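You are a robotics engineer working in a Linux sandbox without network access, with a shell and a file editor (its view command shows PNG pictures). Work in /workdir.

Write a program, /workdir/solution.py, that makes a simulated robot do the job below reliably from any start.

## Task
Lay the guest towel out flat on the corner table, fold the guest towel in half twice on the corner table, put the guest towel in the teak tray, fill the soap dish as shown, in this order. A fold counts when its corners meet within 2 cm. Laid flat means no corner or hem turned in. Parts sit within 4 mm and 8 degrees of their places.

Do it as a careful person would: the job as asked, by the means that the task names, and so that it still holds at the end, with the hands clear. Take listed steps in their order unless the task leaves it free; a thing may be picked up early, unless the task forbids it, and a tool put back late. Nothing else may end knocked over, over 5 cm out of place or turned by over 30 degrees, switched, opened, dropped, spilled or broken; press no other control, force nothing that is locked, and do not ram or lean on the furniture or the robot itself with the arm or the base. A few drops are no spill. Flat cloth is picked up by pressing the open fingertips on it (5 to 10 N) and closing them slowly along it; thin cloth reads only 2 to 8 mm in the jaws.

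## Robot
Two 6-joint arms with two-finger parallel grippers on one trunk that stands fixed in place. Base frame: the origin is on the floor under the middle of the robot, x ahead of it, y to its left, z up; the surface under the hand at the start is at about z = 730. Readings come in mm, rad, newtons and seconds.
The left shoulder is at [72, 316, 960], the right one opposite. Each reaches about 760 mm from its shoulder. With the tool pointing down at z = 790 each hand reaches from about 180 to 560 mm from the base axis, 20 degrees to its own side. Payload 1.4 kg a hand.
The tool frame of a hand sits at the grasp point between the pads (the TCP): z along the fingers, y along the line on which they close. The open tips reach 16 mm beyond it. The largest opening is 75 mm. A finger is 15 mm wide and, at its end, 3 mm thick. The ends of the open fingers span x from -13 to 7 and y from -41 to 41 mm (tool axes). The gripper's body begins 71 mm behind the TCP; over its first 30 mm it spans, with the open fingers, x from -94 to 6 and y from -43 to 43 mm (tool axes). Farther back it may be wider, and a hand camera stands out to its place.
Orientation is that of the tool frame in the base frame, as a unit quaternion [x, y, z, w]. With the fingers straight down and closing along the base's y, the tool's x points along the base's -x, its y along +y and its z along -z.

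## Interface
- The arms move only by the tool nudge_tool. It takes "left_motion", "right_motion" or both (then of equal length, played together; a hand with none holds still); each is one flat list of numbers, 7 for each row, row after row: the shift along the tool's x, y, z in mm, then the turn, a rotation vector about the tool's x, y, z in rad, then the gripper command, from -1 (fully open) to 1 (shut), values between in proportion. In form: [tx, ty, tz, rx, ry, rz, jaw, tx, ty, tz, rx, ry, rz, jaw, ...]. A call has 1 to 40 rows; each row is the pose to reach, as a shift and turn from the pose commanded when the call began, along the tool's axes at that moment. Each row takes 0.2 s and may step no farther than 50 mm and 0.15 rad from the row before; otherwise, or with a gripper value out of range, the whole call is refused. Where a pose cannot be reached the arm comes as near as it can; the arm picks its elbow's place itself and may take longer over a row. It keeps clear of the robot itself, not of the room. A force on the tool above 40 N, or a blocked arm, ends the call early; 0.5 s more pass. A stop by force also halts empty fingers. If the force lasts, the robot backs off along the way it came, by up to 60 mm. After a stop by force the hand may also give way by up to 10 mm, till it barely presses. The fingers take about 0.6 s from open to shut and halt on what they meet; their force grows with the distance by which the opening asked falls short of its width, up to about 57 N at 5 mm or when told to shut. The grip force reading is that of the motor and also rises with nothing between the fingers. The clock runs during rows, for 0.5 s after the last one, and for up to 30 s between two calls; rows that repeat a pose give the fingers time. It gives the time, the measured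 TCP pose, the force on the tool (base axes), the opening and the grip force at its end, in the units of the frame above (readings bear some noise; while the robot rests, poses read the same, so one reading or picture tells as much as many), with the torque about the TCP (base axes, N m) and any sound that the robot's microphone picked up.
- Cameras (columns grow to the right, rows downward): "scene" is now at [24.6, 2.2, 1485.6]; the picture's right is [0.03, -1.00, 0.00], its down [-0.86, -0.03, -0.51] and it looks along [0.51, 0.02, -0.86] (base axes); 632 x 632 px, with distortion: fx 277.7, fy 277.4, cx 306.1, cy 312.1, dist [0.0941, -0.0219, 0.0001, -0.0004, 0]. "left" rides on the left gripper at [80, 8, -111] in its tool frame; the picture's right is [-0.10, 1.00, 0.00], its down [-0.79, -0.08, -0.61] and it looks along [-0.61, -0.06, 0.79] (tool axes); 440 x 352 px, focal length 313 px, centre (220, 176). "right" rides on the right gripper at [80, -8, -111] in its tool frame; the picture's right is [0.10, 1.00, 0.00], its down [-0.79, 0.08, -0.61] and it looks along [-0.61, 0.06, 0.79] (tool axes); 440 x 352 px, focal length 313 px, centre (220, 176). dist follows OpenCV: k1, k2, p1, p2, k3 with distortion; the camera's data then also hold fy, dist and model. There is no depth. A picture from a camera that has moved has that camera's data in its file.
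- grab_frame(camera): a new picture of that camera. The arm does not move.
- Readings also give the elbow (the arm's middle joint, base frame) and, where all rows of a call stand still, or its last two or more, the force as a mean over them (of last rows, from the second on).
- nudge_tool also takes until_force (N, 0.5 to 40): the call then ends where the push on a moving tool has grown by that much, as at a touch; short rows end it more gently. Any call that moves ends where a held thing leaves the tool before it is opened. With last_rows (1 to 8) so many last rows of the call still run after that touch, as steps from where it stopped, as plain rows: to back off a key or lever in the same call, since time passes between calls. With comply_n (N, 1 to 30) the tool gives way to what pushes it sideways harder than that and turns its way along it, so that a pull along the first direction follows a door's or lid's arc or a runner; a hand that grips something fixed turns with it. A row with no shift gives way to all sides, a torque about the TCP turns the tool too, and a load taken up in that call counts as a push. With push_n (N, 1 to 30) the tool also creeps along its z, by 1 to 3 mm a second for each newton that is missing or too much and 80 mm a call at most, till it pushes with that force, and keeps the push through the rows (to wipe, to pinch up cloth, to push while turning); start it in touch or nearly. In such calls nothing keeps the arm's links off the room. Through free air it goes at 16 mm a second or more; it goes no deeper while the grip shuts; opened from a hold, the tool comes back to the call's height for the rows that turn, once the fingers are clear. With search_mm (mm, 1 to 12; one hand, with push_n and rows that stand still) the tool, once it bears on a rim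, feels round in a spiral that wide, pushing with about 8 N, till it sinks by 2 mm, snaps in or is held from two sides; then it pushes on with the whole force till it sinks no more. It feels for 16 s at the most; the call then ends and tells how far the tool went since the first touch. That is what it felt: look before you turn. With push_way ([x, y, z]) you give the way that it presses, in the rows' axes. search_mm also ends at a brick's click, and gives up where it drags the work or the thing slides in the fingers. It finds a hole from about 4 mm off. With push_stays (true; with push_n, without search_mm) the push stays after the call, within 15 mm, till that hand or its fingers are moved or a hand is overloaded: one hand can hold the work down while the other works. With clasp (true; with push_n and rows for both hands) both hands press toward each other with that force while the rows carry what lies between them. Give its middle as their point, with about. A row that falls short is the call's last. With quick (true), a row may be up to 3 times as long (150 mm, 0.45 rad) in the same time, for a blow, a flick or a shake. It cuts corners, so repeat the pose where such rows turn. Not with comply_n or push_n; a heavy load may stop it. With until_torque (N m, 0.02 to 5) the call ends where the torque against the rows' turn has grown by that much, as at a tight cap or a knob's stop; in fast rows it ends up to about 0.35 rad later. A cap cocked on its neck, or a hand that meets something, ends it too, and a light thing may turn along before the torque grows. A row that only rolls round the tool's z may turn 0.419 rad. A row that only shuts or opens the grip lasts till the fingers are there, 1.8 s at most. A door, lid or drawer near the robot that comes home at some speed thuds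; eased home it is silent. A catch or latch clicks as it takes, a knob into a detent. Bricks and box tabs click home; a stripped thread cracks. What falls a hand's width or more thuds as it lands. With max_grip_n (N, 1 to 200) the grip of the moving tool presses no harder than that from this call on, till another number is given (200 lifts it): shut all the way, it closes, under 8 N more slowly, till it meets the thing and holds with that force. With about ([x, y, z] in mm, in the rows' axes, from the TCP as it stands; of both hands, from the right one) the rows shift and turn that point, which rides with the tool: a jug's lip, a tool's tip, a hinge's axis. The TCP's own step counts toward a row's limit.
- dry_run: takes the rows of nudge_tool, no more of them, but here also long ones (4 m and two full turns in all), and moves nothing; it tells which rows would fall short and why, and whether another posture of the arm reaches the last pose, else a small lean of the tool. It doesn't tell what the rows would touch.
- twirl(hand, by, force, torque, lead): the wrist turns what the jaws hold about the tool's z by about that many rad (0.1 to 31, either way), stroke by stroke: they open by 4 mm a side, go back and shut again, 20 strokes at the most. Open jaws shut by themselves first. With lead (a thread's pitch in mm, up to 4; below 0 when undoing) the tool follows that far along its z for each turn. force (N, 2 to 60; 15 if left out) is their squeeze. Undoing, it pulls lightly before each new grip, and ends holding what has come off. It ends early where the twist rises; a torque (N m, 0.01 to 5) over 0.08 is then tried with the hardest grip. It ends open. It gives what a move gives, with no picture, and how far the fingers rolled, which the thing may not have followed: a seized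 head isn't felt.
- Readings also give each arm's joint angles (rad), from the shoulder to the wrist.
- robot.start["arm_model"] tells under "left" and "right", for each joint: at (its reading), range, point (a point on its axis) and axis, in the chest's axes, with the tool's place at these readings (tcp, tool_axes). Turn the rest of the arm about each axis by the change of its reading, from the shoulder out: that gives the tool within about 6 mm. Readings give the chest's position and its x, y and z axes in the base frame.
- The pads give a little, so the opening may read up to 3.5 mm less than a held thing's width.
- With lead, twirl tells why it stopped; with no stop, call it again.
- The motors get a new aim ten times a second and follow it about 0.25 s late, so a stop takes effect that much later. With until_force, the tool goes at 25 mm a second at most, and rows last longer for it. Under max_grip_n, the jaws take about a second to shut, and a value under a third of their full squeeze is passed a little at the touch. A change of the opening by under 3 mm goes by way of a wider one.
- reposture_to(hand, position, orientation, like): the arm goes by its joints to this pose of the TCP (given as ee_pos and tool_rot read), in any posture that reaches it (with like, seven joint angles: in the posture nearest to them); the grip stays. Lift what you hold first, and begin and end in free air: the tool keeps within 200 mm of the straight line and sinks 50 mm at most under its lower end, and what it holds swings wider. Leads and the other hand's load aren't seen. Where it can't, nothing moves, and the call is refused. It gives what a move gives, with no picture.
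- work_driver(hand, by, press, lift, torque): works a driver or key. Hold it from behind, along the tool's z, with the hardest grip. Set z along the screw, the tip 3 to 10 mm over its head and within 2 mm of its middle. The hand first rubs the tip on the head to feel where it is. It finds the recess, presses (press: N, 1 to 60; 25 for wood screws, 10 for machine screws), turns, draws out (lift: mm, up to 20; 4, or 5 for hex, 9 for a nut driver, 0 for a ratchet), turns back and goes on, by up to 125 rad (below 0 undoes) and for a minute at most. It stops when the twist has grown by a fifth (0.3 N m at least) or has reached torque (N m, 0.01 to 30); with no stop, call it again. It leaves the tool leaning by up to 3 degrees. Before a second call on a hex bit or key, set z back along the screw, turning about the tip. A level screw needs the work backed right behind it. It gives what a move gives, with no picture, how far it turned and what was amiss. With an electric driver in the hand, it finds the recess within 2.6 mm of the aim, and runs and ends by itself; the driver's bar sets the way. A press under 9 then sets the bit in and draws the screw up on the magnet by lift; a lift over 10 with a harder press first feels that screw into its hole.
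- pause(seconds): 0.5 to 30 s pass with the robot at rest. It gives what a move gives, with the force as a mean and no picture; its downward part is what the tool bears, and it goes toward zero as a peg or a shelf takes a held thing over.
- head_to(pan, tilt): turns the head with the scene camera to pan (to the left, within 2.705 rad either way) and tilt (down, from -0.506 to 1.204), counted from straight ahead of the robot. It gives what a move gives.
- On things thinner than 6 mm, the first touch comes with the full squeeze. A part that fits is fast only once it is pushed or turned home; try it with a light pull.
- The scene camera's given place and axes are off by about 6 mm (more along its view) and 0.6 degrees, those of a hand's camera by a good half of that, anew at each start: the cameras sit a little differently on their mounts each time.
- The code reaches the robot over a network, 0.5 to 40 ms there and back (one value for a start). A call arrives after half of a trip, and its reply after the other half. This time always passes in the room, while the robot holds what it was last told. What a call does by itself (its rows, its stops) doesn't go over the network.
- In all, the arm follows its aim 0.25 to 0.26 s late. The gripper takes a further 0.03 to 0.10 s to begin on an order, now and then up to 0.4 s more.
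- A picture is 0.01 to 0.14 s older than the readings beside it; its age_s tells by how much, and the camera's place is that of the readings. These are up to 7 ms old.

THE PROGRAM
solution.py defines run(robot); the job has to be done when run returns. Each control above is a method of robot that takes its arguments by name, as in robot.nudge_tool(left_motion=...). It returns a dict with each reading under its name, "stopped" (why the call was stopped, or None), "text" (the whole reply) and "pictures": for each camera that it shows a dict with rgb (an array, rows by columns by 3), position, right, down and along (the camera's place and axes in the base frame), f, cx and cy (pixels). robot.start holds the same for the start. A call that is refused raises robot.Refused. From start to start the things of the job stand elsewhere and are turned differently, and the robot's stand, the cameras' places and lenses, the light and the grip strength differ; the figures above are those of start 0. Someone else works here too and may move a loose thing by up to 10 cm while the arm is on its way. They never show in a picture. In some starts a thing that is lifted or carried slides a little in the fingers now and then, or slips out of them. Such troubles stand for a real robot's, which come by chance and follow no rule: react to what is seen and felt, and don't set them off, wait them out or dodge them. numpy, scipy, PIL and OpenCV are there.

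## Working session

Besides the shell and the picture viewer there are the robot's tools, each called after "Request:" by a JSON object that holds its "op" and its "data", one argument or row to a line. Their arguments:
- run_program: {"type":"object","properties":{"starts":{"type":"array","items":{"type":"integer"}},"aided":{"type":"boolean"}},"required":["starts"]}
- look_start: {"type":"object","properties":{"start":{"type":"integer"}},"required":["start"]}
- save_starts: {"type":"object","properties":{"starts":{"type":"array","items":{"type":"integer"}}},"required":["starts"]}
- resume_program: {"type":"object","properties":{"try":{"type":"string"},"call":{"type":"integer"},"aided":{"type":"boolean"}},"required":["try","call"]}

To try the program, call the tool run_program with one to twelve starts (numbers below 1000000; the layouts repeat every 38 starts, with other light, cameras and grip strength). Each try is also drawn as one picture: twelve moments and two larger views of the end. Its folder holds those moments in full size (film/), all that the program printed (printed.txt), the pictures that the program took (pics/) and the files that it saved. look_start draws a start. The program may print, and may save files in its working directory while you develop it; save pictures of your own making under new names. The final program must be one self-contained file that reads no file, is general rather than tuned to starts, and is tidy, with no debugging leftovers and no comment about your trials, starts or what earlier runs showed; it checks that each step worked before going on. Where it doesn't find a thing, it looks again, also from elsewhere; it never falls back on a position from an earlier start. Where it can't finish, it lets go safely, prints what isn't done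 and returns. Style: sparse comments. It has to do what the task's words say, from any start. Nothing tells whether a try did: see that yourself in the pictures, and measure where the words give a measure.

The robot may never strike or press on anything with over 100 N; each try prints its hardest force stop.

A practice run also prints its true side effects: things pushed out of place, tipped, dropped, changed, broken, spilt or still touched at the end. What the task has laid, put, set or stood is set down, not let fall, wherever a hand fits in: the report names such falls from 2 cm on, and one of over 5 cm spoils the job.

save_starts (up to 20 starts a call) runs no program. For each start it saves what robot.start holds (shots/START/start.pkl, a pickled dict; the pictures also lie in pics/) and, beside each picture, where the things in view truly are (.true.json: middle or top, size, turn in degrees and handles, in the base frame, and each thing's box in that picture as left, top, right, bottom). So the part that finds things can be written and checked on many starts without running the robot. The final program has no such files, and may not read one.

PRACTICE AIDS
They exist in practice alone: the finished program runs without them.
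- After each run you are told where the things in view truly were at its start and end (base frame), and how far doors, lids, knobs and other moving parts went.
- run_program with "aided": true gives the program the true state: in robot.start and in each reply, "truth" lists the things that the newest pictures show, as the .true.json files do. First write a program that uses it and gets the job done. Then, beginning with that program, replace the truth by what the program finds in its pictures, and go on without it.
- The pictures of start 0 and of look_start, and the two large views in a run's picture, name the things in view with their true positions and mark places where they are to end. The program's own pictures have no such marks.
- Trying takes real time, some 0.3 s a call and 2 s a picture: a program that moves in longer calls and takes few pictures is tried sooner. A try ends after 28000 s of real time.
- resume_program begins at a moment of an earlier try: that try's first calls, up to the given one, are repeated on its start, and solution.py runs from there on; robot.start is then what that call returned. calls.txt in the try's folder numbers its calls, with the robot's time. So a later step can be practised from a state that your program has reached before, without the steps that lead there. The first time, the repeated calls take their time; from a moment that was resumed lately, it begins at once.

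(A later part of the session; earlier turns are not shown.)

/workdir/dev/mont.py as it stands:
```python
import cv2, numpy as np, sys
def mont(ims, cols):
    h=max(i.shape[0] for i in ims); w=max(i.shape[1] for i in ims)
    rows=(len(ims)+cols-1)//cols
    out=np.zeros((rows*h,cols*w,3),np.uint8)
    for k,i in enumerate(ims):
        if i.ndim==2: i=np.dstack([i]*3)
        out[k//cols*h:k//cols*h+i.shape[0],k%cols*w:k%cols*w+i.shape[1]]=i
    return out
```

```bash
cd /workdir && cat src/g_towel.py src/e_bench.py dev/x8.py dev/tail.py dev/build.sh
```

```text
# ---------------------------------------------------------------- handling the towel

SIGNS = {"left": 1, "right": -1}
OTHER = {"left": "right", "right": "left"}
PINCH_OPENING = 52.0
TOUCH_Z = CLOTH_Z + TIP
PRESS = 17.0
PRESS_Z = TOUCH_Z - PRESS
NEAR = -TOWEL_WIDTH / 2


def pinch_point(corner, heading, margin=6):
    """Where to set the hand so that both fingertips stand just inside a corner."""
    inward = way(corner.out + np.pi + np.array([1, -1]) * (np.pi - corner.spread) / 2)
    depths = margin + PINCH_OPENING / 2 * np.abs(inward @ across(way(heading))) + 8 * np.abs(inward @ way(heading))
    return corner.tip + np.linalg.solve(inward, depths)


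def tips_at(xy, stance, above=0):
    """The pose with the fingertips that far above a place on the cloth."""
    return np.append(at_height(xy, CLOTH_Z + above) - TIP * frame(stance)[:, 2], stance[3:6])


def trailing(length, run):
    """Stops (distance gone, height of the fingertips) that lay hanging cloth down with its hem trailing."""
    heights = np.array([1.06, 0.85, 0.55, 0.25, 0]) * length
    return zip(np.array([0, 0.35, 0.72, 0.92, 1]) * length + np.array([0, 0.6, 0.8, 0.9, 1]) * (run - length), heights)


class Towel:
    """Lays the towel out on the site, a Rect whose first axis points away from the robot."""

    def __init__(self, bench, site):
        self.bench, self.arms, self.site = bench, bench.arms, site
        self.turns = {}

    def corners(self):
        view = self.bench.look()
        return find_corners(view, towel_outline(view, self.bench.table))

    def corner_stance(self, side, corner):
        turns = np.arange(-12, 12) * np.pi / 12
        costs = 0.5 * np.abs(wrap(turns, np.pi)) + 0.1 * np.abs(turns)
        return self.arms.stance(side, at_height(corner.tip - 30 * way(corner.out), PRESS_Z), corner.out + turns, costs)

    def quad(self):
        """The corners of the towel's outline by name, as in ("near", "left")."""
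        view = self.bench.look()
        outline = towel_outline(view, self.bench.table)
        corners = towel_quad(view, outline)
        first = np.argmax([np.cos(corner.out - self.site.yaw - np.pi / 4) for corner in corners])
        names = (("far", "left"), ("near", "left"), ("near", "right"), ("far", "right"))
        return dict(zip(names, corners[first:] + corners[:first])), outline

    def press(self, poses, tolerance=4):
        """Sets the fingertips down on the cloth."""
        arms = self.arms
        hover = {side: shifted(pose, z=16) for side, pose in poses.items()}
        arms.move({side: shifted(pose, arms.aim[side][:2] - arms.pose(side)[:2]) for side, pose in hover.items()}, speed=15, rest=1)
        arms.settle(hover, tolerance, 2)
        arms.move({side: shifted(arms.aim[side], z=pose[2] - PRESS - arms.aim[side][2]) for side, pose in poses.items()},
                  speed=15, rest=1)

    def gather(self, sides):
        """Closes the pressed fingertips along the cloth and lifts the pleat a little."""
        arms = self.arms
        peek('press', sides)  #D
        arms.move({side: np.append(shifted(arms.aim[side], z=6), SHUT) for side in sides}, speed=12, rest=1)
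        arms.move({side: shifted(arms.aim[side], z=45) for side in sides}, speed=20)
        self.check_hold(sides)

    def pinch(self, side, corner):
        """Pinches a corner, aiming by the hand camera."""
        stance, _ = self.corner_stance(side, corner)
        self.arms.travel({side: np.append(tips_at(pinch_point(corner, stance[3]), stance, 28), PINCH_OPENING)})
        seen = fit_corner(self.bench.look(side), corner, 27)
        note('pinch', side, corner.tip, 'seen', seen.tip - corner.tip, 'fit %.2f' % seen.fit, np.degrees([seen.out, seen.spread, *stance[3:]]))  #D
        if seen.fit < 0.15:
            raise Trouble("the towel's corner is not where it was")
        outward = self.site.yaw + SIGNS[side] * np.pi / 2
        self.turns[side] = outward + wrap(seen.out - outward) - stance[3]
        self.press({side: tips_at(pinch_point(seen, stance[3]), stance)})
        self.gather([side])

    def check_hold(self, sides):
        if any(self.arms.gap(side) < 1 for side in sides):
            raise Trouble("the towel is not in the fingers")

    def holding(self, side, local, height, out):
        """The pose over a place on the site in which the held corner points out (counted towards its own side)."""
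        xy = self.site.world(local)
        ahead = bearing(side, xy)
        heading = self.site.yaw + SIGNS[side] * out - self.turns[side]
        return make_pose(xy, TOUCH_Z + height, np.clip(heading, ahead - 1.8, ahead + 1.8))

    def carry(self, stops, span, out, **options):
        """Moves both hands abreast through (depth on the site, height) stops."""
        self.arms.move({side: [self.holding(side, (depth, SIGNS[side] * span / 2), height, out) for depth, height in stops]
                        for side in SIDES}, **{"speed": 25, **options})
        self.check_hold(SIDES)

    def stretch(self, depth, height, out, start, limit):
        """Parts the hands until the cloth holds them back; gives the span that it allows."""
        for span in np.arange(start, limit + 1, 25):
            self.carry([(depth, height)], span, out)
            reached = norm(self.arms.pose("left")[:3] - self.arms.pose("right")[:3])
            note('stretch', span, reached)  #D
            if span - reached > 11:
                break
        return reached - 0.5 * (span - reached)

    def release(self, strokes, opening=PINCH_OPENING):
        """Undoes the pinches: the fingertips spread the cloth as they open, and stroke it out."""
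        arms = self.arms
        arms.move({side: [np.append(shifted(arms.aim[side], z=-14), SHUT),
                          np.append(shifted(arms.aim[side], 0.5 * stroke, -12), opening),
                          np.append(shifted(arms.aim[side], stroke, -10), opening)]
                   for side, stroke in strokes.items()}, speed=10, rest=1)
        arms.move({side: shifted(arms.aim[side], z=90) for side in strokes}, speed=20)

    def draw_tail(self, side):
        """Lets the towel hang from one hand, then trails it so that its lowest corner lies free."""
        sign = SIGNS[side]
        top = self.site.world((-40, -sign * 130))
        ahead = bearing(side, top)
        start = self.arms.aim[side]
        hanging = make_pose(top, 1330, ahead, 1.5 * way(ahead))
        rising = make_pose((start[:2] + top) / 2, 1080, (start[3] + ahead) / 2, 0.6 * way(ahead))
        self.arms.move({side: [rising, hanging]}, speed=30, rest=3)
        self.check_hold([side])
        peek('hang')  #D
        self.arms.move({side: [self.holding(side, (-40, sign * aside), height, np.pi / 2)
                               for aside, height in ((70, 460), (250, 360), (290, 230))]}, speed=25)
        self.check_hold([side])

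    def spread(self):
        """Works from any heap to a hold on both ends of a long edge."""
        arms = self.arms
        arms.park()
        options = [(self.corner_stance(side, corner), side, corner) for corner in self.corners()[:4] for side in SIDES]
        _, first, corner = min(options, key=lambda o: 0.05 * o[0][1] - o[2].quality
                               - 0.03 * SIGNS[o[1]] * np.sin(o[2].out - self.site.yaw))
        self.pinch(first, corner)
        self.draw_tail(first)
        second = OTHER[first]
        self.pinch(second, max(self.corners(), key=lambda c: SIGNS[second] * self.site.local(c.tip)[1] + 60 * c.quality))
        span = self.stretch(NEAR + 250, 280, np.pi / 2, 480, 580) - 10
        peek('diag')  #D
        self.carry([(NEAR + 270 - gone, max(height, 30)) for gone, height in trailing(220, 260)], span, np.pi / 2)
        arms.move({second: self.holding(second, (NEAR + 5, SIGNS[second] * 230), 8, np.pi / 2)})
        self.release({second: np.zeros(2)})
        arms.park([second])
        expected = self.site.world((NEAR + 220, SIGNS[second] * 130))
        self.pinch(second, min(self.corners(), key=lambda c: norm(c.tip - expected) - 100 * c.quality))

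    def lay(self):
        span = self.stretch(NEAR + 30, 320, np.pi / 4, 400, 500)
        self.carry([(NEAR - 35, 315)], span, np.pi / 4, rest=3)
        peek('edge')  #D
        self.carry([(NEAR - 35 + gone, height + 2) for gone, height in trailing(275, 300)], span, np.pi / 4, speed=20)
        peek('laid')  #D
        self.release({side: np.array([16, SIGNS[side] * 20]) @ self.site.axes for side in SIDES})
        peek('free', SIDES)  #D
        self.arms.park()

    def trail(self, ends, direction, length, run):
        """Lays the hanging halves down on each other; the hands go that way and let go at the ends."""
        arms, stops = self.arms, list(trailing(length, run))
        ways = {side: [shifted(end, (gone - run) * direction, height) for gone, height in stops] for side, end in ends.items()}
        arms.move({side: [shifted(arms.aim[side], z=way[0][2] + 15 - arms.aim[side][2]), shifted(way[0], z=15)]
                   for side, way in ways.items()}, speed=20, rest=3)
        peek('up'); pairs()  #D
        arms.move(ways, speed=20, rest=1)
        self.check_hold(ends)
        peek('down'); pairs()  #D
        arms.move({side: [np.append(shifted(end, 15 * direction, 5), 60), shifted(end, 35 * direction, 75)]
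                   for side, end in ends.items()}, speed=14)

    def fold_lengthwise(self):
        """Lifts the towel by the two ends of its middle line and trails both halves down together."""
        arms, site = self.arms, self.site
        quad, _ = self.quad()
        corners = {side: quad["near", side] for side in SIDES}

        def on_edge(side, distance, above=0):
            corner = corners[side]
            along = corner.out + np.pi + SIGNS[side] * corner.spread / 2
            spot = corner.tip + distance * way(along) - 20 * SIGNS[side] * across(way(along))
            middle = at_height(spot + (TOWEL_WIDTH / 2 - distance) * way(along), TOUCH_Z)
            return tips_at(spot, arms.stance(side, middle, along + np.array([-0.5, 0.5]) * np.pi)[0], above)

        arms.travel({side: np.append(on_edge(side, 75, 28), PINCH_OPENING) for side in SIDES})
        for distance, search in ((85, 27), (TOWEL_WIDTH / 2 + 6, 6)):
            corners = {side: fit_corner(self.bench.look(side), corners[side], search, length=100,
                                        z=CLOTH_Z if search > 6 else (arms.pose(side)[:3] + TIP * frame(arms.pose(side))[:, 2])[2]) for side in SIDES}
            note('near', [(c.tip, np.degrees([c.out, c.spread]), round(c.fit, 2)) for c in corners.values()])  #D
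            arms.move({side: shifted(arms.aim[side], z=TOUCH_Z + 20 - arms.aim[side][2]) for side in SIDES}, speed=20)
            poses = {side: on_edge(side, distance) for side in SIDES}
            self.press(poses, 1.5)
            note('miss', [arms.pose(s) - poses[s] for s in SIDES])  #D
        self.gather(SIDES)
        span = TOWEL_LENGTH - 40
        ends = {side: make_pose(site.world((NEAR + 60, SIGNS[side] * span / 2)), TOUCH_Z + 2,
                                pose[3] - wrap(pose[3] - site.yaw - np.pi / 2, np.pi)) for side, pose in poses.items()}
        self.trail(ends, -site.axes[0], 130, 210)
# ---------------------------------------------------------------- the workplace

CLEARANCE = 32.0


class Bench:
    """The robot together with what it has seen of the table."""

    def __init__(self, robot):
        self.robot, self.arms = robot, Arms(robot)
        self.table = self.card = None
        self.things, self.stacked = {}, []
        self.mounts = {side: np.zeros(3) for side in SIDES}

    def shoot(self, side):
        hand = self.arms.pose(side)
        return self.robot.grab_frame(camera=side)["pictures"][side], hand, self.arms.as_read(side, hand), self.arms.gap(side)

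    def look(self, camera="scene"):
        if camera in SIDES:
            return HandView(*self.shoot(camera), self.mounts[camera])
        return View(self.robot.grab_frame(camera=camera)["pictures"][camera])

    def calibrate(self, side, name):
        """Learns the camera's mount from the fingers, and the hand's tilt from a thing that stands level."""
        arms, size = self.arms, SIZES[name]
        for _ in range(3):
            rect, shots = self.things[name], []
            for turn in (-0.7, 0, 0.7):
                heading = bearing(side, rect.centre) + turn
                pose = make_pose(rect.centre - 0.38 * size[0] * way(heading), TABLE_Z + 45 + 0.5 * size[0], heading)
                arms.travel({side: np.append(pose, OPEN)})
                shots.append(self.shoot(side))
            self.mounts[side] = find_mount([HandView(*shot, np.zeros(3)) for shot in shots])
            tilts = []
            for shot in shots:
                view = HandView(*shot, self.mounts[side])
                place, fit = fit_part(view, name, make_pose(rect.centre, TABLE_Z, rect.yaw), (42, 20, 0.18, 0.08))
                note('calib', side, self.mounts[side], fit, place[:3] - [*rect.centre, TABLE_Z], np.degrees(Rect((0, 0), bearing(side, view.hand), (0, 0)).local(-place[4:])))  #D
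                if fit > 0.35:
                    tilts.append(Rect((0, 0), bearing(side, view.hand), (0, 0)).local(-place[4:]))
            if len(tilts) > 1:
                return arms.add_tilt(side, np.median(tilts, 0))
            self.refresh()
        raise Trouble(f"the {name} is not in sight")

    def survey(self):
        self.arms.park()
        view = self.look()
        self.table = find_table(view)
        self.card = self.table and find_card(view, self.table)
        if not self.card:
            raise Trouble("the table is not in sight")
        table, card, (depth, length) = self.table, self.card, TABLE_SIZE
        walls = [Rect(table.world((depth / 2 + 200, 0)), table.yaw, (400, 3000)),
                 Rect(table.world((0, -length / 2 - 200)), table.yaw, (3000, 400))]
        self.arms.obstacles += [(wall, 0, 2500) for wall in walls] + [(walls[1].grown(200), 1380, 2500)]
        for up in np.linspace(0, CARD_HEIGHT, 5, endpoint=False):
            slab = Rect(card.world((up * CARD_SLOPE + 60, 0)), card.yaw, (120, CARD_WIDTH + 20))
            self.arms.obstacles.append((slab, TABLE_Z, TABLE_Z + up + CARD_HEIGHT / 5))
        self.arms.swing["right"] = np.clip((table.corners()[:, 1].min() + 560) / 350, -1.1, 0)
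        self.refresh()

    def refresh(self, sides=SIDES):
        self.arms.park(sides)
        view = self.look()
        self.things = find_things(view, self.table, self.card, self.stacked)
        return view


def choose_site(bench):
    """The patch of table for the flat towel that is easiest to reach and to clear."""
    table, things = bench.table, bench.things

    def cost(site):
        corners = site.corners()
        behind_plate = np.maximum(corners[:, 0] - PLATE_FRONT - 55, np.abs(corners[:, 1]) - PLATE_SIDE - 130)
        margins = [-table.distance(corners).max() - 22, behind_plate.min(), site.gap(bench.card) - 25,
                   site.gap(things["dish"]) - CLEARANCE]
        reaches = np.array([norm(corners[0] - BASES["left"]), norm(corners[1] - BASES["right"])])
        gaps = np.array([site.gap(rect) for rect in things.values()])
        return (-0.5 * np.minimum(margins, 0).sum() + (np.maximum(reaches - 500, 0) ** 2).sum() / 8000
                + (gaps < CLEARANCE).sum() + ramp(gaps, 80, CLEARANCE).sum() + reaches.sum() / 1000)

    spots = table.world(product(np.arange(-125, -50, 5), np.arange(-40, 101, 5)))
    return min((Rect(spot, table.yaw, (TOWEL_WIDTH, TOWEL_LENGTH)) for spot in spots), key=cost)


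def tray_berth(bench, site):
    """The place nearest to the tray's own that leaves the site free."""
    table, tray = bench.table, bench.things["tray"]
    skew = wrap(table.yaw - tray.yaw, np.pi)
    for share in (0, 0.5, 1):
        for shift in np.arange(0, 400, 5):
            berth = Rect(tray.centre - shift * table.axes[1], tray.yaw + share * skew, tray.size)
            if table.local(berth.corners())[:, 1].min() < 25 - TABLE_SIZE[1] / 2:
                break
            if site.gap(berth) > CLEARANCE + 45:
                return berth
    return berth


def slide_tray(bench, goal):
    """Slides the tray by its left rim."""
    arms = bench.arms
    for _ in range(4):
        tray = bench.things["tray"]
        yaw, turn = bench.table.yaw + wrap(tray.yaw - bench.table.yaw, np.pi), wrap(goal.yaw - tray.yaw, np.pi)
        note('tray off', tray.centre - goal.centre, np.degrees(turn))  #D
        if norm(goal.centre - tray.centre) < 22 and abs(turn) < 0.1:
            return
        track = [Rect(place, place[2], tray.size) for place in np.linspace([*tray.centre, yaw], [*goal.centre, yaw + turn], 3)]
        rims = [rect.world((0, tray.size[1] / 2 - 3)) for rect in track]
        grasp, cost = arms.stance("right", at_height(rims[0], TABLE_Z + SIZES["tray"][2]), yaw + np.array([0, np.pi]), cant=0.25)
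        if np.isinf(cost):
            break
        arms.travel({"right": np.append(shifted(grasp, z=35), 55)})
        arms.move({"right": grasp}, speed=15, rest=1)
        arms.grip(["right"], SHUT, speed=14)
        if arms.gap("right") > 1:
            arms.move({"right": [make_pose(rim, grasp[2] + 2, grasp[3] + rect.yaw - yaw, grasp[4:])
                                 for rim, rect in zip(rims[1:], track[1:])]}, speed=12, rest=1)
        arms.grip(["right"], 40)
        bench.refresh()
    raise Trouble("the tray did not slide to its place")


def side_view(w,s,xy,h,name):
    a=w.arms; a.travel({s:np.append(make_pose(np.array(xy)-70*way(h),770,h,0.5*way(h)),75)}); peek(name,[s])
def fold2(w):
    a=w.arms; b=w.bench; site=w.site
    Q,o=w.quad(); c=np.mean([q.tip for q in Q.values()],0); h=angle_of(Q['near','left'].tip-Q['near','right'].tip)-np.pi/2
    s='right'; P=make_pose(c,TOUCH_Z+3,h)
    a.travel({s:np.append(shifted(P,z=25),70)}); v=b.look(s)
    m=(1-v.colours['teal'])*ramp(v.light,-1.5,-1)*v.clear
    def sc(t):
        t=np.asarray(t)[...,None,:]; u,d=product(np.linspace(-45,45,19),[-16,-13,-7,-4,4,7,13,16]).T
        pts=c+way(h+t[...,1])*u[:,None]+across(way(h))*(d+t[...,0])[...,None]
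        return (v.read(m,at_height(pts,738))*np.sign(10-abs(d))).mean(-1)
    T=product(np.arange(-35,36,2),np.arange(-3,4)*.05); t,val=climb(sc,T[sc(T).argmax()],[1,.02]); note('stripe',t[0],np.degrees(t[1]),val)
    P=make_pose(c+across(way(h))*t[0],TOUCH_Z+3,h+t[1]); w.press({s:P},1.5); note('miss',a.pose(s)-P); w.gather([s]); peek('held',[s])
    w.trail({s:make_pose(site.world((0,170)),TOUCH_Z+7,site.yaw)},site.axes[1],220,320)
def experiment(robot):
    b=Bench(robot); b.survey(); a=b.arms
    b.calibrate('left','dish'); b.calibrate('right','tray'); b.refresh()
    site=choose_site(b); home=b.things['tray']
    note('site',site.centre,b.table.local(site.centre),{n:int(site.gap(r)) for n,r in b.things.items()})
    if site.gap(home)<CLEARANCE: slide_tray(b,tray_berth(b,site))
    w=Towel(b,site); keep('heap',w=w,home=home); w.spread(); keep('edge',w=w,home=home); w.lay(); keep('flat',w=w,home=home)
    w.fold_lengthwise(); K=tw(); K=K[np.argsort(K[:,1])]
    side_view(w,'left',K[3,:2]-[50,0],-1.57,'end'); a.park(); peek('half'); pairs('half'); keep('half',w=w,home=home)
    fold2(w); a.park(); peek('quarter'); pairs('quarter'); keep('quarter',w=w,home=home)
    side_view(w,'right',tw().mean(0)[:2]-[50,0],1.57,'end')


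# ================================================================ development only
import pickle as _pk, time as _tm, traceback as _tb
np.set_printoptions(precision=1, suppress=True, linewidth=200)
_G = {'truth': {}, 'n': 0, 'calls': 0, 't': 0}
def _w(*a):
    with open('log.txt', 'a') as f: print(*[round(float(x), 2) if isinstance(x, (float, np.floating)) else x for x in a], file=f)
def note(*a): _w('#', *a)
def tw():
    t = _G['truth'].get('guest towel')
    return t and np.array(t['own_corners'])
def peek(name, cams=('scene',)):
    if not _G['aided']: return
    for c in cams: _G['robot'].grab_frame(camera=c, _name=name)
def keep(name, **state):
    for v in state.values(): pass
    _w('@ keep', name, 'call', _G['calls'])
    _pk.dump((_G['calls'], _freeze(state)), open('keep_%s.pkl' % name, 'wb'))
def _freeze(o):
    if isinstance(o, _Proxy): return ('__robot',)
    if isinstance(o, dict): return {k: _freeze(v) for k, v in o.items()}
    if isinstance(o, (list, tuple)): return type(o)(_freeze(v) for v in o)
    if hasattr(o, '__dict__') and type(o).__name__ in globals(): return ('__obj', type(o).__name__, id(o), _freeze(o.__dict__))
    return o
def _thaw(o, seen):
    if isinstance(o, tuple) and len(o) and isinstance(o[0], str) and o[0] == '__robot': return _G['robot']
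    if isinstance(o, tuple) and len(o) and isinstance(o[0], str) and o[0] == '__obj':
        if o[2] not in seen:
            seen[o[2]] = object.__new__(globals()[o[1]]); seen[o[2]].__dict__.update(_thaw(o[3], seen))
        return seen[o[2]]
    if isinstance(o, dict): return {k: _thaw(v, seen) for k, v in o.items()}
    if isinstance(o, (list, tuple)): return type(o)(_thaw(v, seen) for v in o)
    return o
def restore():
    _G['calls'], s = _pk.loads(KEPT); return _thaw(s, {})
class _Proxy:
    def __init__(s, r): s._r = r; s.start = r.start; s.Refused = r.Refused; s._see(r.start)
    def _see(s, r): _G['truth'].update({t['name']: t for t in r.get('truth') or []})
    def __getattr__(s, name):
        def call(_name='', **kw):
            t0 = _tm.time(); r = getattr(s._r, name)(**kw); s._see(r); _G['calls'] += 1
            if name == 'grab_frame':
                _G['n'] += 1; c = kw['camera']; fn = 'p%03d_%s%s' % (_G['n'], c[0], _name and '_' + _name)
                p = dict(r['pictures'][c]); p['rgb'] = cv2.imencode('.png', p['rgb'])[1]
                _pk.dump((p, r.get('truth'), _G.get('last')), open(fn + '.pkl', 'wb'))
                t = [t for t in r.get('truth') or [] if t['name'] == 'guest towel']
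                _w('%d pic' % _G['calls'], fn, *([str(np.array(t[0]['own_corners']).astype(int).tolist()).replace(' ', ''), t[0]['lies_open'], t[0]['top_z']] if t and c == 'scene' else []))
            else:
                _G['last'] = {k: v for k, v in r.items() if k not in ('pictures', 'text', 'truth')}; _G['t'] = r['time_s']
                o = ['%d t%.0f' % (_G['calls'], r['time_s']), '' if name == 'nudge_tool' else name]
                for h in SIDES:
                    if h + '_motion' in kw or kw.get('hand') == h:
                        p = pose_of(h, r[h + '_ee_pos'], Rotation.from_quat(r[h + '_tool_rot']).as_matrix())
                        o += [h[0], 'n%d' % (len(kw.get(h + '_motion', [])) // 7), p[:3], np.degrees(p[3:]).round().astype(int), 'F', np.round(r[h + '_ft_force']).astype(int), 'g', r[h + '_finger_gap']]
                odd = [l for l in r['text'].split('\n') if not l.startswith(('time_s', 'left_', 'right_', 'chest', 'head', 'left joints allow', 'right joints allow', 'hardest', 'stops so'))]
                _w(*o, *(['!!', r['stopped'], odd] if odd or r['stopped'] else []))
            return r
        return call
_main = globals().get('experiment') or run
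def run(robot):
    _G['aided'] = 'truth' in robot.start; _G['robot'] = _Proxy(robot); t0 = _tm.time()
    try: _main(_G['robot'])
    except Exception:
        _w(_tb.format_exc()); print(_tb.format_exc()[-400:])
    print('calls', _G['calls'], 'sim', _G['t'], 'real', int(_tm.time() - t0))
def pairs(t=''):
    K = tw()
    if K is not None: note('PAIRS', t, '3-0', K[3]-K[0], '2-1', K[2]-K[1], '1-0', K[1]-K[0], 'max', int(norm(K[:,None]-K).max()))
#!/bin/bash
# build.sh [experiment.py|-] [kept.pkl]
cd /workdir
{ cat src/[a-z]_*.py; [ -n "$1" ] && [ "$1" != - ] && cat dev/$1; [ -n "$2" ] && python3 -c "print('KEPT=%r'%open('$2','rb').read())"; cat dev/tail.py; } > solution.py
python3 -m py_compile solution.py && echo built
```

```bash
cd /workdir && cat src/b_vision.py src/d_clothvision.py src/d_partvision.py; cat dev/load.py dev/sh.py
```

```text
# ---------------------------------------------------------------- pictures

def sample(image, uv):
    """Interpolates the image at pixel places; zero outside it."""
    flat = np.asarray(uv, np.float32).reshape(-1, 2)
    count = len(flat)
    flat = np.pad(flat, ((0, -count % 512), (0, 0))).reshape(-1, 512, 2)
    values = cv2.remap(image, np.clip(flat, -9, 9999), None, cv2.INTER_LINEAR)
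    return values.reshape((-1,) + image.shape[2:])[:count].reshape(np.shape(uv)[:-1] + image.shape[2:])


def ramp(values, zero, one):
    return np.clip((values - zero) / (one - zero), 0, 1).astype(np.float32)


def disc(radius):
    return cv2.getStructuringElement(cv2.MORPH_ELLIPSE, (2 * int(round(radius)) + 1,) * 2)


class View:
    """A picture with its camera, and for each colour how surely a pixel has it."""

    def __init__(self, picture):
        self.rgb = cv2.GaussianBlur(np.asarray(picture["rgb"], np.float32), (0, 0), 0.6)
        self.eye = np.array(picture["position"], float)
        self.axes = np.array([picture["right"], picture["down"], picture["along"]], float).T
        self.focal = np.array([picture["f"], picture.get("fy", picture["f"])], float)
        self.centre = np.array([picture["cx"], picture["cy"]], float)
        self.lens = np.array(picture.get("dist", np.zeros(5)), float)
        self.colours = self._classify()

    def _classify(self):
        red, green, blue = np.moveaxis(np.log(self.rgb + 4), -1, 0)
        warm, cool = red - green, blue - green
        ahead = at_height(product(np.arange(220, 660, 5), np.arange(-500, 600, 5)), TABLE_Z)
        tints = self.read(np.dstack([warm, cool, green]), ahead)
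        table = np.array([0.09, -0.39, 5.1])
        tints = tints[(np.abs(tints - table) < [0.14, 0.2, 0.9]).all(1)]
        if len(tints) > 30:
            table = np.median(tints[tints[:, 2] >= np.median(tints[:, 2])], 0)
        warm, cool, light = warm - table[0], cool - table[1], green - table[2]
        lit = ramp(light, -2.7, -2.3)
        self.light = light
        self.tints = {
            "blue": 0.6 * ramp(cool - warm, 0.05, 0.35) + 0.4 * ramp(cool - warm, 0.35, 1.0),
            "wood": ramp(warm, 0.05, 0.4),
            "pink": ramp(warm + cool, 0.03, 0.25) * ramp(warm, -0.04, 0.02),
        }
        return {
            "teal": ramp(warm, -0.2, -0.42) * ramp(cool + warm, 0.1, -0.1) * lit,
            "blue": ramp(cool + warm, 0.0, 0.15) * ramp(cool - warm, 0.45, 0.62) * lit,
            "wood": ramp(warm, 0.12, 0.26) * ramp(cool, -0.08, -0.22),
            "brass": ramp(warm - cool, -0.1, 0.4),
            "pink": ramp(warm + cool, 0.1, 0.22) * ramp(warm, 0.04, 0.1) * ramp(light, -1.1, -0.8),
            "beige": ramp(np.abs(warm), 0.16, 0.08) * ramp(np.abs(warm + cool), 0.22, 0.1) * ramp(light, -0.8, -0.3),
        }

    def pixels(self, points):
        seen = (np.asarray(points, float) - self.eye) @ self.axes
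        x, y = np.moveaxis(seen[..., :2] / np.maximum(seen[..., 2:], 1), -1, 0)
        k1, k2, p1, p2, k3 = self.lens
        r2 = np.minimum(x * x + y * y, 3.5)
        gain = 1 + r2 * (k1 + r2 * (k2 + r2 * k3))
        bent = [x * gain + 2 * p1 * x * y + p2 * (r2 + 2 * x * x), y * gain + p1 * (r2 + 2 * y * y) + 2 * p2 * x * y]
        return np.stack(bent, -1) * self.focal + self.centre

    def read(self, image, points):
        return sample(image, self.pixels(points))

    def chart(self, image, grid, z):
        """The image as seen from straight above, true to scale at height z."""
        return self.read(image, at_height(grid.points, z))

    def cover(self, points):
        """Marks the pixels that the hull of these points covers."""
        seen = (points - self.eye) @ self.axes
        flat = np.float32(seen[:, :2] / np.maximum(seen[:, 2:], 1))
        hull = points[cv2.convexHull(flat, returnPoints=False)[:, 0]]
        border = self.pixels(np.linspace(hull, np.roll(hull, -1, 0), 12, axis=1).reshape(-1, 3))
        mask = np.zeros(self.rgb.shape[:2], np.float32)
        return cv2.fillPoly(mask, [np.round(16 * np.clip(border, -2000, 2000)).astype(np.int32)], 1, shift=4)


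def box_points(rect, height):
    return np.vstack([at_height(rect.corners(), TABLE_Z), at_height(rect.corners(), TABLE_Z + height)])


def plate_cover(view):
    plate = product([-60, PLATE_FRONT + 10], [-PLATE_SIDE - 10, PLATE_SIDE + 10])
    return view.cover(at_height(plate, PLATE_Z))


def find_table(view):
    """The table top, by the drop in brightness across its four edges."""
    shown = 1 - plate_cover(view)
    layers = np.dstack([view.light, view.colours["beige"], shown])

    def drop(inner, outer):
        fall = np.clip(inner[..., 0] - outer[..., 0], -0.1, 0.4)
        return fall * (0.3 + inner[..., 1]) * (inner[..., 2] * outer[..., 2] > 0.99)

    step, found = 6.0, []
    depth, length = (np.array(TABLE_SIZE) / step).astype(int)
    for yaw in np.radians(np.arange(-60, 61, 1.5)):
        grid = Grid(Rect(500 * way(yaw), yaw, (1200, 2400)), step)
        chart, total = view.chart(layers, grid, TABLE_Z), 0
        for axis, half, extent in ((1, depth // 2, (1, length)), (0, length // 2, (depth, 1))):
            for sign in (1, -1):
                edge = drop(np.roll(chart, 2 * sign, axis), np.roll(chart, -sign, axis))
                total = total + np.roll(cv2.blur(edge, extent), -sign * half, axis)
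        total += 0.5 * cv2.blur(chart[..., 1], (depth, length))
        fits = grid.rect.grown(-np.array(TABLE_SIZE) / 2).distance(grid.points) < -20
        found.append(grid.peak(total * fits) + (yaw,))
    _, centre, yaw = max(found, key=lambda item: item[0])

    def score(guess):
        rect = Rect(guess, guess[2], TABLE_SIZE)
        rings = [[rect.grown(sign * margin).outline(60) for margin in (4, 8, 14)] for sign in (-1, 1)]
        return drop(*view.read(layers, at_height(rings, TABLE_Z))).mean()

    best, value = climb(score, [*centre, yaw], [8, 8, 0.02])
    return Rect(best, best[2], TABLE_SIZE) if value > 0.05 else None


def card_points(foot, yaw, spots):
    """Places on the leaflet's face, given as (to the left, up) from the middle of its foot."""
    left, up = np.moveaxis(np.asarray(spots, float), -1, 0)
    xy = np.multiply.outer(left, across(way(yaw))) + np.multiply.outer(up * CARD_SLOPE, way(yaw))
    return at_height(np.asarray(foot)[..., None, :2] + xy, TABLE_Z + up)


def find_card(view, table):
    """The leaflet's foot line, by the pattern of its pictures."""
    patch = product([-24, 0, 24], [-14, 0, 14])
    blue = np.vstack([patch + spot for spot in ((115, 195), (125, 82), (-5, 75), (-165, 72), (-110, 72))])
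    wood = patch * 0.6 + (-22, 208)
    blank = np.vstack([product([58, -66, -205], [50, 75, 100]), product(np.linspace(-190, 190, 12), [12, 135])])
    inks = cv2.GaussianBlur(np.dstack([view.colours["blue"], view.colours["wood"]]), (0, 0), 1.5)

    def score(foot, yaw):
        ink = [view.read(inks, card_points(foot, yaw, spots)) for spots in (blue, wood, blank)]
        return ink[0][..., 0].mean(-1) + 0.3 * ink[1][..., 1].mean(-1) - ink[2].sum(-1).mean(-1)

    feet = table.world(product(np.arange(-20, 220, 8), np.arange(-360, 480, 8)))
    trials = [(score(feet, yaw), yaw) for yaw in table.yaw + np.arange(-0.3, 0.31, 0.1)]
    values, yaw = max(trials, key=lambda trial: trial[0].max())
    best, value = climb(lambda guess: score(guess, guess[2]), [*feet[values.argmax()], yaw], [4, 4, 0.04])
    return Rect(best, best[2], (0, CARD_WIDTH)) if value > 0.25 else None


def find_box(view, evidence, table, name):
    """Where the thing's outline in the picture holds the most evidence."""
    size, grid = SIZES[name], Grid(table.grown(30), 5.0)
    chart, found, knob = view.chart(evidence, grid, TABLE_Z + size[2] / 2), [], 0
    if name == "lid":
        brass = view.chart(view.colours["brass"], grid, TABLE_Z + KNOB_HEIGHT)
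        blue = view.chart(np.maximum(evidence, 0), grid, TABLE_Z + size[2])
        knob = cv2.blur(brass, (3, 3)) * ramp(cv2.blur(blue, (11, 11)), 0.4, 0.65)
    stamp = Grid(Rect((0, 0), table.yaw, [10 * np.ceil(norm(size[:2]) / 10)] * 2), grid.step)
    for yaw in np.radians(np.arange(0, 180, 10)):
        kernel = ramp(Rect((0, 0), yaw, size).distance(stamp.points), 5, 0)
        found.append(grid.peak(cv2.filter2D(chart, -1, kernel / kernel.sum()) + knob) + (yaw,))
    share, centre, yaw = max(found, key=lambda item: item[0])

    grid = Grid(Rect(centre, 0, [1.8 * size[0]] * 2), size[0] / 130)
    chart = view.chart(evidence, grid, TABLE_Z)

    def score(guess):
        rays = box_points(Rect(guess, guess[2], size), size[2]) - view.eye
        shadow = (view.eye + rays * (TABLE_Z - view.eye[2]) / rays[:, 2:])[:, :2]
        hull = cv2.convexHull(np.round(16 * grid.cells(shadow)).astype(np.int32))
        return (cv2.fillConvexPoly(np.zeros_like(chart), hull, 1, shift=4) * chart).sum()

    best, _ = climb(score, [*centre, yaw], [4, 4, 0.08])
    return Rect(best, best[2], size), share


def find_things(view, table, card, stacked=()):
    """The tray and the soap set; the parts named in stacked lie in the dish already."""
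    face = product([-CARD_WIDTH / 2, CARD_WIDTH / 2], [25, CARD_HEIGHT])
    free = view.cover(box_points(table, 30)) * (1 - view.cover(card_points(card.centre, card.yaw, face)))
    free *= 1 - plate_cover(view)
    things = {}
    for name in ("tray", "lid", "dish", "drainer", "bar"):
        if name not in stacked:
            parts = (name, *stacked) if name == "dish" else (name,)
            shade = np.max([view.colours[COLOURS[part]] for part in parts], 0)
            rect, share = find_box(view, shade * free - view.colours["beige"], table, name)
            if share > 0.2:
                things[name] = rect
                free *= 1 - view.cover(box_points(rect.grown(3), SIZES[name][2]))
    return things


# ---------------------------------------------------------------- seeing the towel

CLOTH_Z = TABLE_Z + 3


class Corner:
    """A tip of the towel's outline; out is the heading in which it points."""

    def __init__(self, tip, out, spread=np.pi / 2, fit=0.0):
        self.tip, self.out, self.spread, self.fit = np.array(tip[:2], float), out, spread, fit

    @property
    def quality(self):
        """Near one for a true corner that lies flat."""
        return self.fit - 0.5 * abs(self.spread - np.pi / 2)


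def cloth_evidence(view):
    other = np.max([view.colours[name] for name in ("beige", "wood", "pink", "blue")], 0)
    return view.colours["teal"] - other


def fit_corner(view, guess, search=0, z=CLOTH_Z, length=70):
    """Fits a wedge to the cloth's border near a guessed corner."""
    evidence = cloth_evidence(view)

    def score(wedges, depths=(-4, -1.5, 1.5, 4)):
        wedges = np.asarray(wedges)[..., None, :]
        edge, along, depth = product([-1, 1], np.linspace(5, length, 14), depths).T
        heading = way(wedges[..., 2] + np.pi + edge * wedges[..., 3] / 2)
        points = wedges[..., :2] + heading * along[:, None] - across(heading) * (edge * depth)[:, None]
        return (view.read(evidence, at_height(points, z)) * np.sign(depth)).mean(-1)

    offsets = np.arange(-search, search + 1, 3.0)
    trials = product(offsets, offsets, np.arange(-2, 3) * 0.1, [0]) + [*guess.tip, guess.out, guess.spread]
    best, fit = climb(score, trials[score(trials, (-7, -3, 3, 7)).argmax()], [2, 2, 0.05, 0.08])
    return Corner(best, best[2], best[3], fit)


def towel_outline(view, table):
    """Evenly spaced points round the towel, anticlockwise, with its white stripe filled in."""
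    grid = Grid(table.grown(60), 2.0)
    teal = np.uint8(view.chart(view.colours["teal"], grid, CLOTH_Z) > 0.5)
    mask = cv2.morphologyEx(cv2.morphologyEx(teal, cv2.MORPH_OPEN, disc(1)), cv2.MORPH_CLOSE, disc(8))
    contours = cv2.findContours(mask, cv2.RETR_EXTERNAL, cv2.CHAIN_APPROX_NONE)[0]
    contour = max(contours, key=cv2.contourArea, default=None)
    if contour is None or cv2.contourArea(contour) < 500:
        raise Trouble("the towel is not in sight")
    points = ndimage.gaussian_filter1d(grid.xy(contour[::-1, 0]), 1, axis=0, mode="wrap")
    run = np.cumsum(norm(points - np.roll(points, 1, 0)))
    marks = np.arange(0, run[-1], 2.0)
    return np.column_stack([np.interp(marks, run, axis, period=run[-1]) for axis in points.T])


def find_corners(view, outline):
    """The tips of an outline, the most corner-like first."""
    before, after = unit(np.roll(outline, 20, 0) - outline), unit(np.roll(outline, -20, 0) - outline)
    spread = (angle_of(before) - angle_of(after)) % (2 * np.pi)
    tips = np.flatnonzero((spread == ndimage.minimum_filter1d(spread, 31, mode="wrap")) & (spread < 2.3))
    guesses = [Corner(outline[k], angle_of(-before[k] - after[k]), spread[k]) for k in tips]
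    return sorted((fit_corner(view, guess, 3, length=48) for guess in guesses), key=lambda corner: -corner.quality)


def towel_quad(view, outline):
    """The four corners of a towel that lies as a rectangle, anticlockwise."""
    box = cv2.boxPoints(cv2.minAreaRect(np.float32(outline))).astype(float)
    box = box[np.argsort(angle_of(box - box.mean(0)))]
    outs = angle_of(unit(box - np.roll(box, 1, 0)) + unit(box - np.roll(box, -1, 0)))
    return [fit_corner(view, Corner(tip, out), 24) for tip, out in zip(box, outs)]


# ---------------------------------------------------------------- seeing with the hand cameras

FINGER_OUTLINE = np.array([(-25, 0.7, -25), (-5.5, 0.7, 16), (5.2, 0.7, 16), (5.2, 3.2, 16), (3.7, 8, -12), (3.5, 21, -40)])
ROUNDING = {"bar": 5.0}
MATTNESS = {"blue": 0.2, "wood": 0.5, "pink": 1.0}


def on_fingers(points, hand, gap):
    """Places in the room of points given on one finger, for both fingers."""
    return hand[:3] + (np.add(points, [0, gap / 2, 0]) * [[[1, 1, 1]], [[1, -1, 1]]]) @ frame(hand).T


class HandView(View):
    """A hand camera's picture, put right by what is known of the hand's tilt and the camera's mount."""

    def __init__(self, picture, hand, as_read, gap, mount):
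        turn = frame(hand) @ frame(as_read).T
        axes = {key: turn @ picture[key] for key in ("right", "down", "along")}
        eye = hand[:3] + turn @ (picture["position"] - hand[:3]) + mount @ list(axes.values())
        super().__init__({**picture, **axes, "position": eye})
        self.hand, self.gap = hand, gap
        self.clear = np.ones(self.rgb.shape[:2], np.float32)
        tip, root = FINGER_OUTLINE[:5], [*FINGER_OUTLINE[[0, 4]], (4, 33, -62), (-70, 0, -62), (4, 0, -75)]
        palm = on_fingers(product([-94, 6], [-90, 90], [-68, -90]), hand, 0)[0]
        for hull in (*on_fingers(tip, hand, gap), *on_fingers(root, hand, gap), palm):
            self.hide(hull)

    def hide(self, hull):
        self.clear *= 1 - cv2.dilate(self.cover(hull), disc(4))


def find_mount(views):
    """The shift of a hand camera, along its own axes, that puts the fingers where it sees them."""
    outline = np.linspace(FINGER_OUTLINE[:-1], FINGER_OUTLINE[1:], 9, axis=1)[:, 1:-1].reshape(-1, 3)
    inward = np.repeat([(0, 1, 0), (0, 1, 0), (-0.8, 0, -0.6), (0, -1, 0), (0, -1, 0)], 7, 0)

    def score(shifts, depth):
        total = 0
        for view in views:
            shift = (np.asarray(shifts) @ view.axes.T)[..., None, None, :]
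            inner, outer = (view.read(view.rgb, on_fingers(outline + sign * depth * inward, view.hand, view.gap) - shift)
                            for sign in (1, -1))
            total = total + np.tanh((outer.max(-1) - inner.max(-1)) / 150).mean((-1, -2))
        return total

    trials = product(*[np.arange(-8, 9, 1.0)] * 2, np.arange(-12, 13, 4.0))
    return climb(lambda shift: score(shift, 0.5), trials[score(trials, 1.2).argmax()], [0.5, 0.5, 2])[0]


def edge_points(name, places, eye, count):
    """Points along a part's edges, their inward ways and their weights; a place is the pose of its foot."""
    places, radius = np.asarray(places), ROUNDING.get(name, 0.0)
    half = np.array(SIZES[name]) / 2 - radius
    face, level, along = product(range(4), [1, -1], np.linspace(-0.9, 0.9, count)).T
    outward, axes = way(face * np.pi / 2), np.swapaxes(frame(places) @ DOWN, -1, -2)
    local = at_height((outward + across(outward) * along[:, None]) * half[:2], radius + half[2] * (1 + level))
    points = places[..., None, :3] + local @ axes
    facing = ramp(((eye - points) * (at_height(outward, 0.0) @ axes)).sum(-1), 0, 4)
    normal = unit(np.cross(at_height(across(outward), 0.0) @ axes, eye - points))
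    weights = np.where(level > 0, 1 - facing * MATTNESS[COLOURS[name]], facing * MATTNESS[COLOURS[name]])
    return points + normal * radius, -normal, weights


def step_across(view, image, points, inward):
    """The change of an image across edge points, and whether those are in clear sight."""
    clear = view.read(view.clear, points + inward) * view.read(view.clear, points - inward) > 0.99
    return view.read(image, points + inward) - view.read(image, points - inward), clear


def edge_score(view, name, places, depth, count):
    points, inward, weights = edge_points(name, places, view.eye, count)
    inward *= depth * max(SIZES[name][0] / 150, 1)
    tint, clear = step_across(view, view.tints[COLOURS[name]], points, inward)
    contrast = ramp(norm(step_across(view, view.rgb, points, inward)[0]), 5, 45)
    return ((tint + contrast * ramp(tint, 0, 0.1)) * weights * clear).sum(-1) / (2 * (weights * clear).sum(-1) + 0.6 * count)


def snap_to_edges(view, name, place, guess, doubt):
    pixel = norm(place[:3] - view.eye) / view.focal[0]
    tint, plain = view.tints[COLOURS[name]], view.rgb / 255
    for image, reach in ((tint, 7), (tint, 4), (plain, 2), (plain, 2)):
        points, inward, weights = edge_points(name, place, view.eye, 20)
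        depths = pixel * np.linspace(-reach, reach, 41)[:, None]
        step, clear = step_across(view, image, points + depths[..., None] * inward, pixel * inward)
        step = ndimage.gaussian_filter1d(step if image is tint else norm(step), 10 / reach, axis=0, mode="nearest")
        best = step.argmax(0)
        weights = weights * clear.all(0) * (best % 40 > 0) * ramp(step.max(0), 0.03, 0.15)
        edges = points + depths[best] * inward

        def misses(trial):
            moved, normal, _ = edge_points(name, trial, view.eye, 20)
            miss = ((moved - edges) * normal).sum(1) / (0.2 * reach * pixel)
            return np.append(weights * np.sign(miss) * np.sqrt(np.log1p(miss ** 2)), (trial - guess) / doubt)

        place = least_squares(misses, place, x_scale=[1, 1, 1, 0.02, 0.02, 0.02], ftol=1e-4).x
    return place


def fit_part(view, name, guess, doubt):
    """The place where the part's edges show best, and how well (up to one); doubt is in (xy, z, yaw, lean)."""
    def span(limit, step):
        return np.arange(-(limit // step), limit // step + 1) * step

    def best_near(place, offsets, turns, depth):
        trials = place + product(offsets, offsets, [0], turns, [0], [0])
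        return trials[edge_score(view, name, trials, depth, 5).argmax()]

    rough = best_near(guess, span(doubt[0], 3), span(doubt[2], 0.06), 4)
    sight = view.eye - rough[:3] - UP * SIZES[name][2]
    found = []
    for rise in span(doubt[1], 10):
        place = shifted(rough, rise * sight[:2] / sight[2], rise)
        place = best_near(place, span(min(doubt[0], 12), 1.5), span(min(doubt[2], 0.065), 0.03), 2)
        place = snap_to_edges(view, name, place, guess, np.repeat(doubt, [2, 1, 1, 2]))
        found.append((place, edge_score(view, name, place, 1.0, 12)))
    return max(found, key=lambda item: item[1])


import glob, pickle, time, sys
for _f in sorted(glob.glob('/workdir/src/[a-z]_*.py')): exec(compile(open(_f).read(),_f,'exec'))
from mont import mont
from lay import things as true_things
np.set_printoptions(precision=1,suppress=True,linewidth=170)
NAMES={'tray':'teak tray','dish':'soap dish','lid':'dish lid','drainer':'soap drainer','bar':'soap bar'}
def poly(im,uv,c=(0,0,255),closed=True): cv2.polylines(im,[np.round(np.asarray(uv)*16).astype(np.int32)],closed,c,1,cv2.LINE_AA,4)
def label(im,t): cv2.putText(im,str(t),(3,14),0,0.5,(0,0,255),1); return im
def bgr(a): return np.ascontiguousarray(np.clip(a,0,255)[...,::-1].astype(np.uint8))
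def save(ims,c): cv2.imwrite('/workdir/v/s.png',mont(ims,c))
def pic(path):
    p,t,l=pickle.load(open(path,'rb')); p['rgb']=cv2.imdecode(p['rgb'],-1); return p,{x['name']:x for x in t or []},l
def pics(run,pat): return sorted(glob.glob('/workdir/runs/%s/p*%s*.pkl'%(run if '_' in run else run+'_*',pat)))
def topim(p,c=None,size=(760,520),step=2,z=733):
    v=View(p)
    if c is None:
        g=Grid(Rect((480,-100),0,(700,1400)),5); m=v.chart(v.colours['teal'],g,z)>.5; c=g.points[m].mean(0) if m.any() else (450,0)
    g=Grid(Rect(c,-np.pi/2,size),step); return bgr(v.chart(np.float32(p['rgb']),g,z))[::-1].copy()
def handview(p,l,s='left',mount=np.zeros(3),tilt=(0,0)):
    r=pose_of(s,l[s+'_ee_pos'],Rotation.from_quat(l[s+'_tool_rot']).as_matrix()); o=way(bearing(s,r))
    return HandView(p,r+np.r_[0,0,0,0,o*tilt[0]+across(o)*tilt[1]],r,l[s+'_finger_gap'],np.array(mount))
def f1(a): return '['+' '.join('%.1f'%x for x in a)+']'
def drawpart(im,v,name,place):
    P,_,W=edge_points(name,place,v.eye,12)
    for u in v.pixels(P[W>0.1]): cv2.circle(im,tuple(np.round(u*16).astype(int)),5,(0,0,255),-1,cv2.LINE_AA,4)
    return im
def retilt(v,t):
    h=v.hand+np.r_[0,0,0,0,t]; R=frame(h)@frame(v.hand).T; v.eye=h[:3]+R@(v.eye-h[:3]); v.axes=R@v.axes; v.hand=h
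# sh.py cols run:pattern[:mode] ...   mode: t(top) T(top fine) r(raw) h(raw half) c(scene crop)
exec(open('/workdir/dev/load.py').read())
ims=[]
for a in sys.argv[2:]:
    run,pat,mode=(a.split(':')+['t'])[:3]
    for f in sorted(set(f for q in pat.split(',') for f in pics(run,q))):
        p=pic(f)[0]; m=mode if 'dist' in p or mode in 'rh' else 'r'
        im={'t':lambda:topim(p),'T':lambda:topim(p,size=(600,400),step=1.4),'s':lambda:topim(p,size=(760,520),step=3),'r':lambda:bgr(p['rgb']),'h':lambda:cv2.resize(bgr(p['rgb']),None,fx=.6,fy=.6,interpolation=cv2.INTER_AREA),'c':lambda:bgr(p['rgb'][130:430,120:500])}[m]()
        ims.append(label(im,f.split('start')[1][:-4]))
save(ims,int(sys.argv[1]))
```

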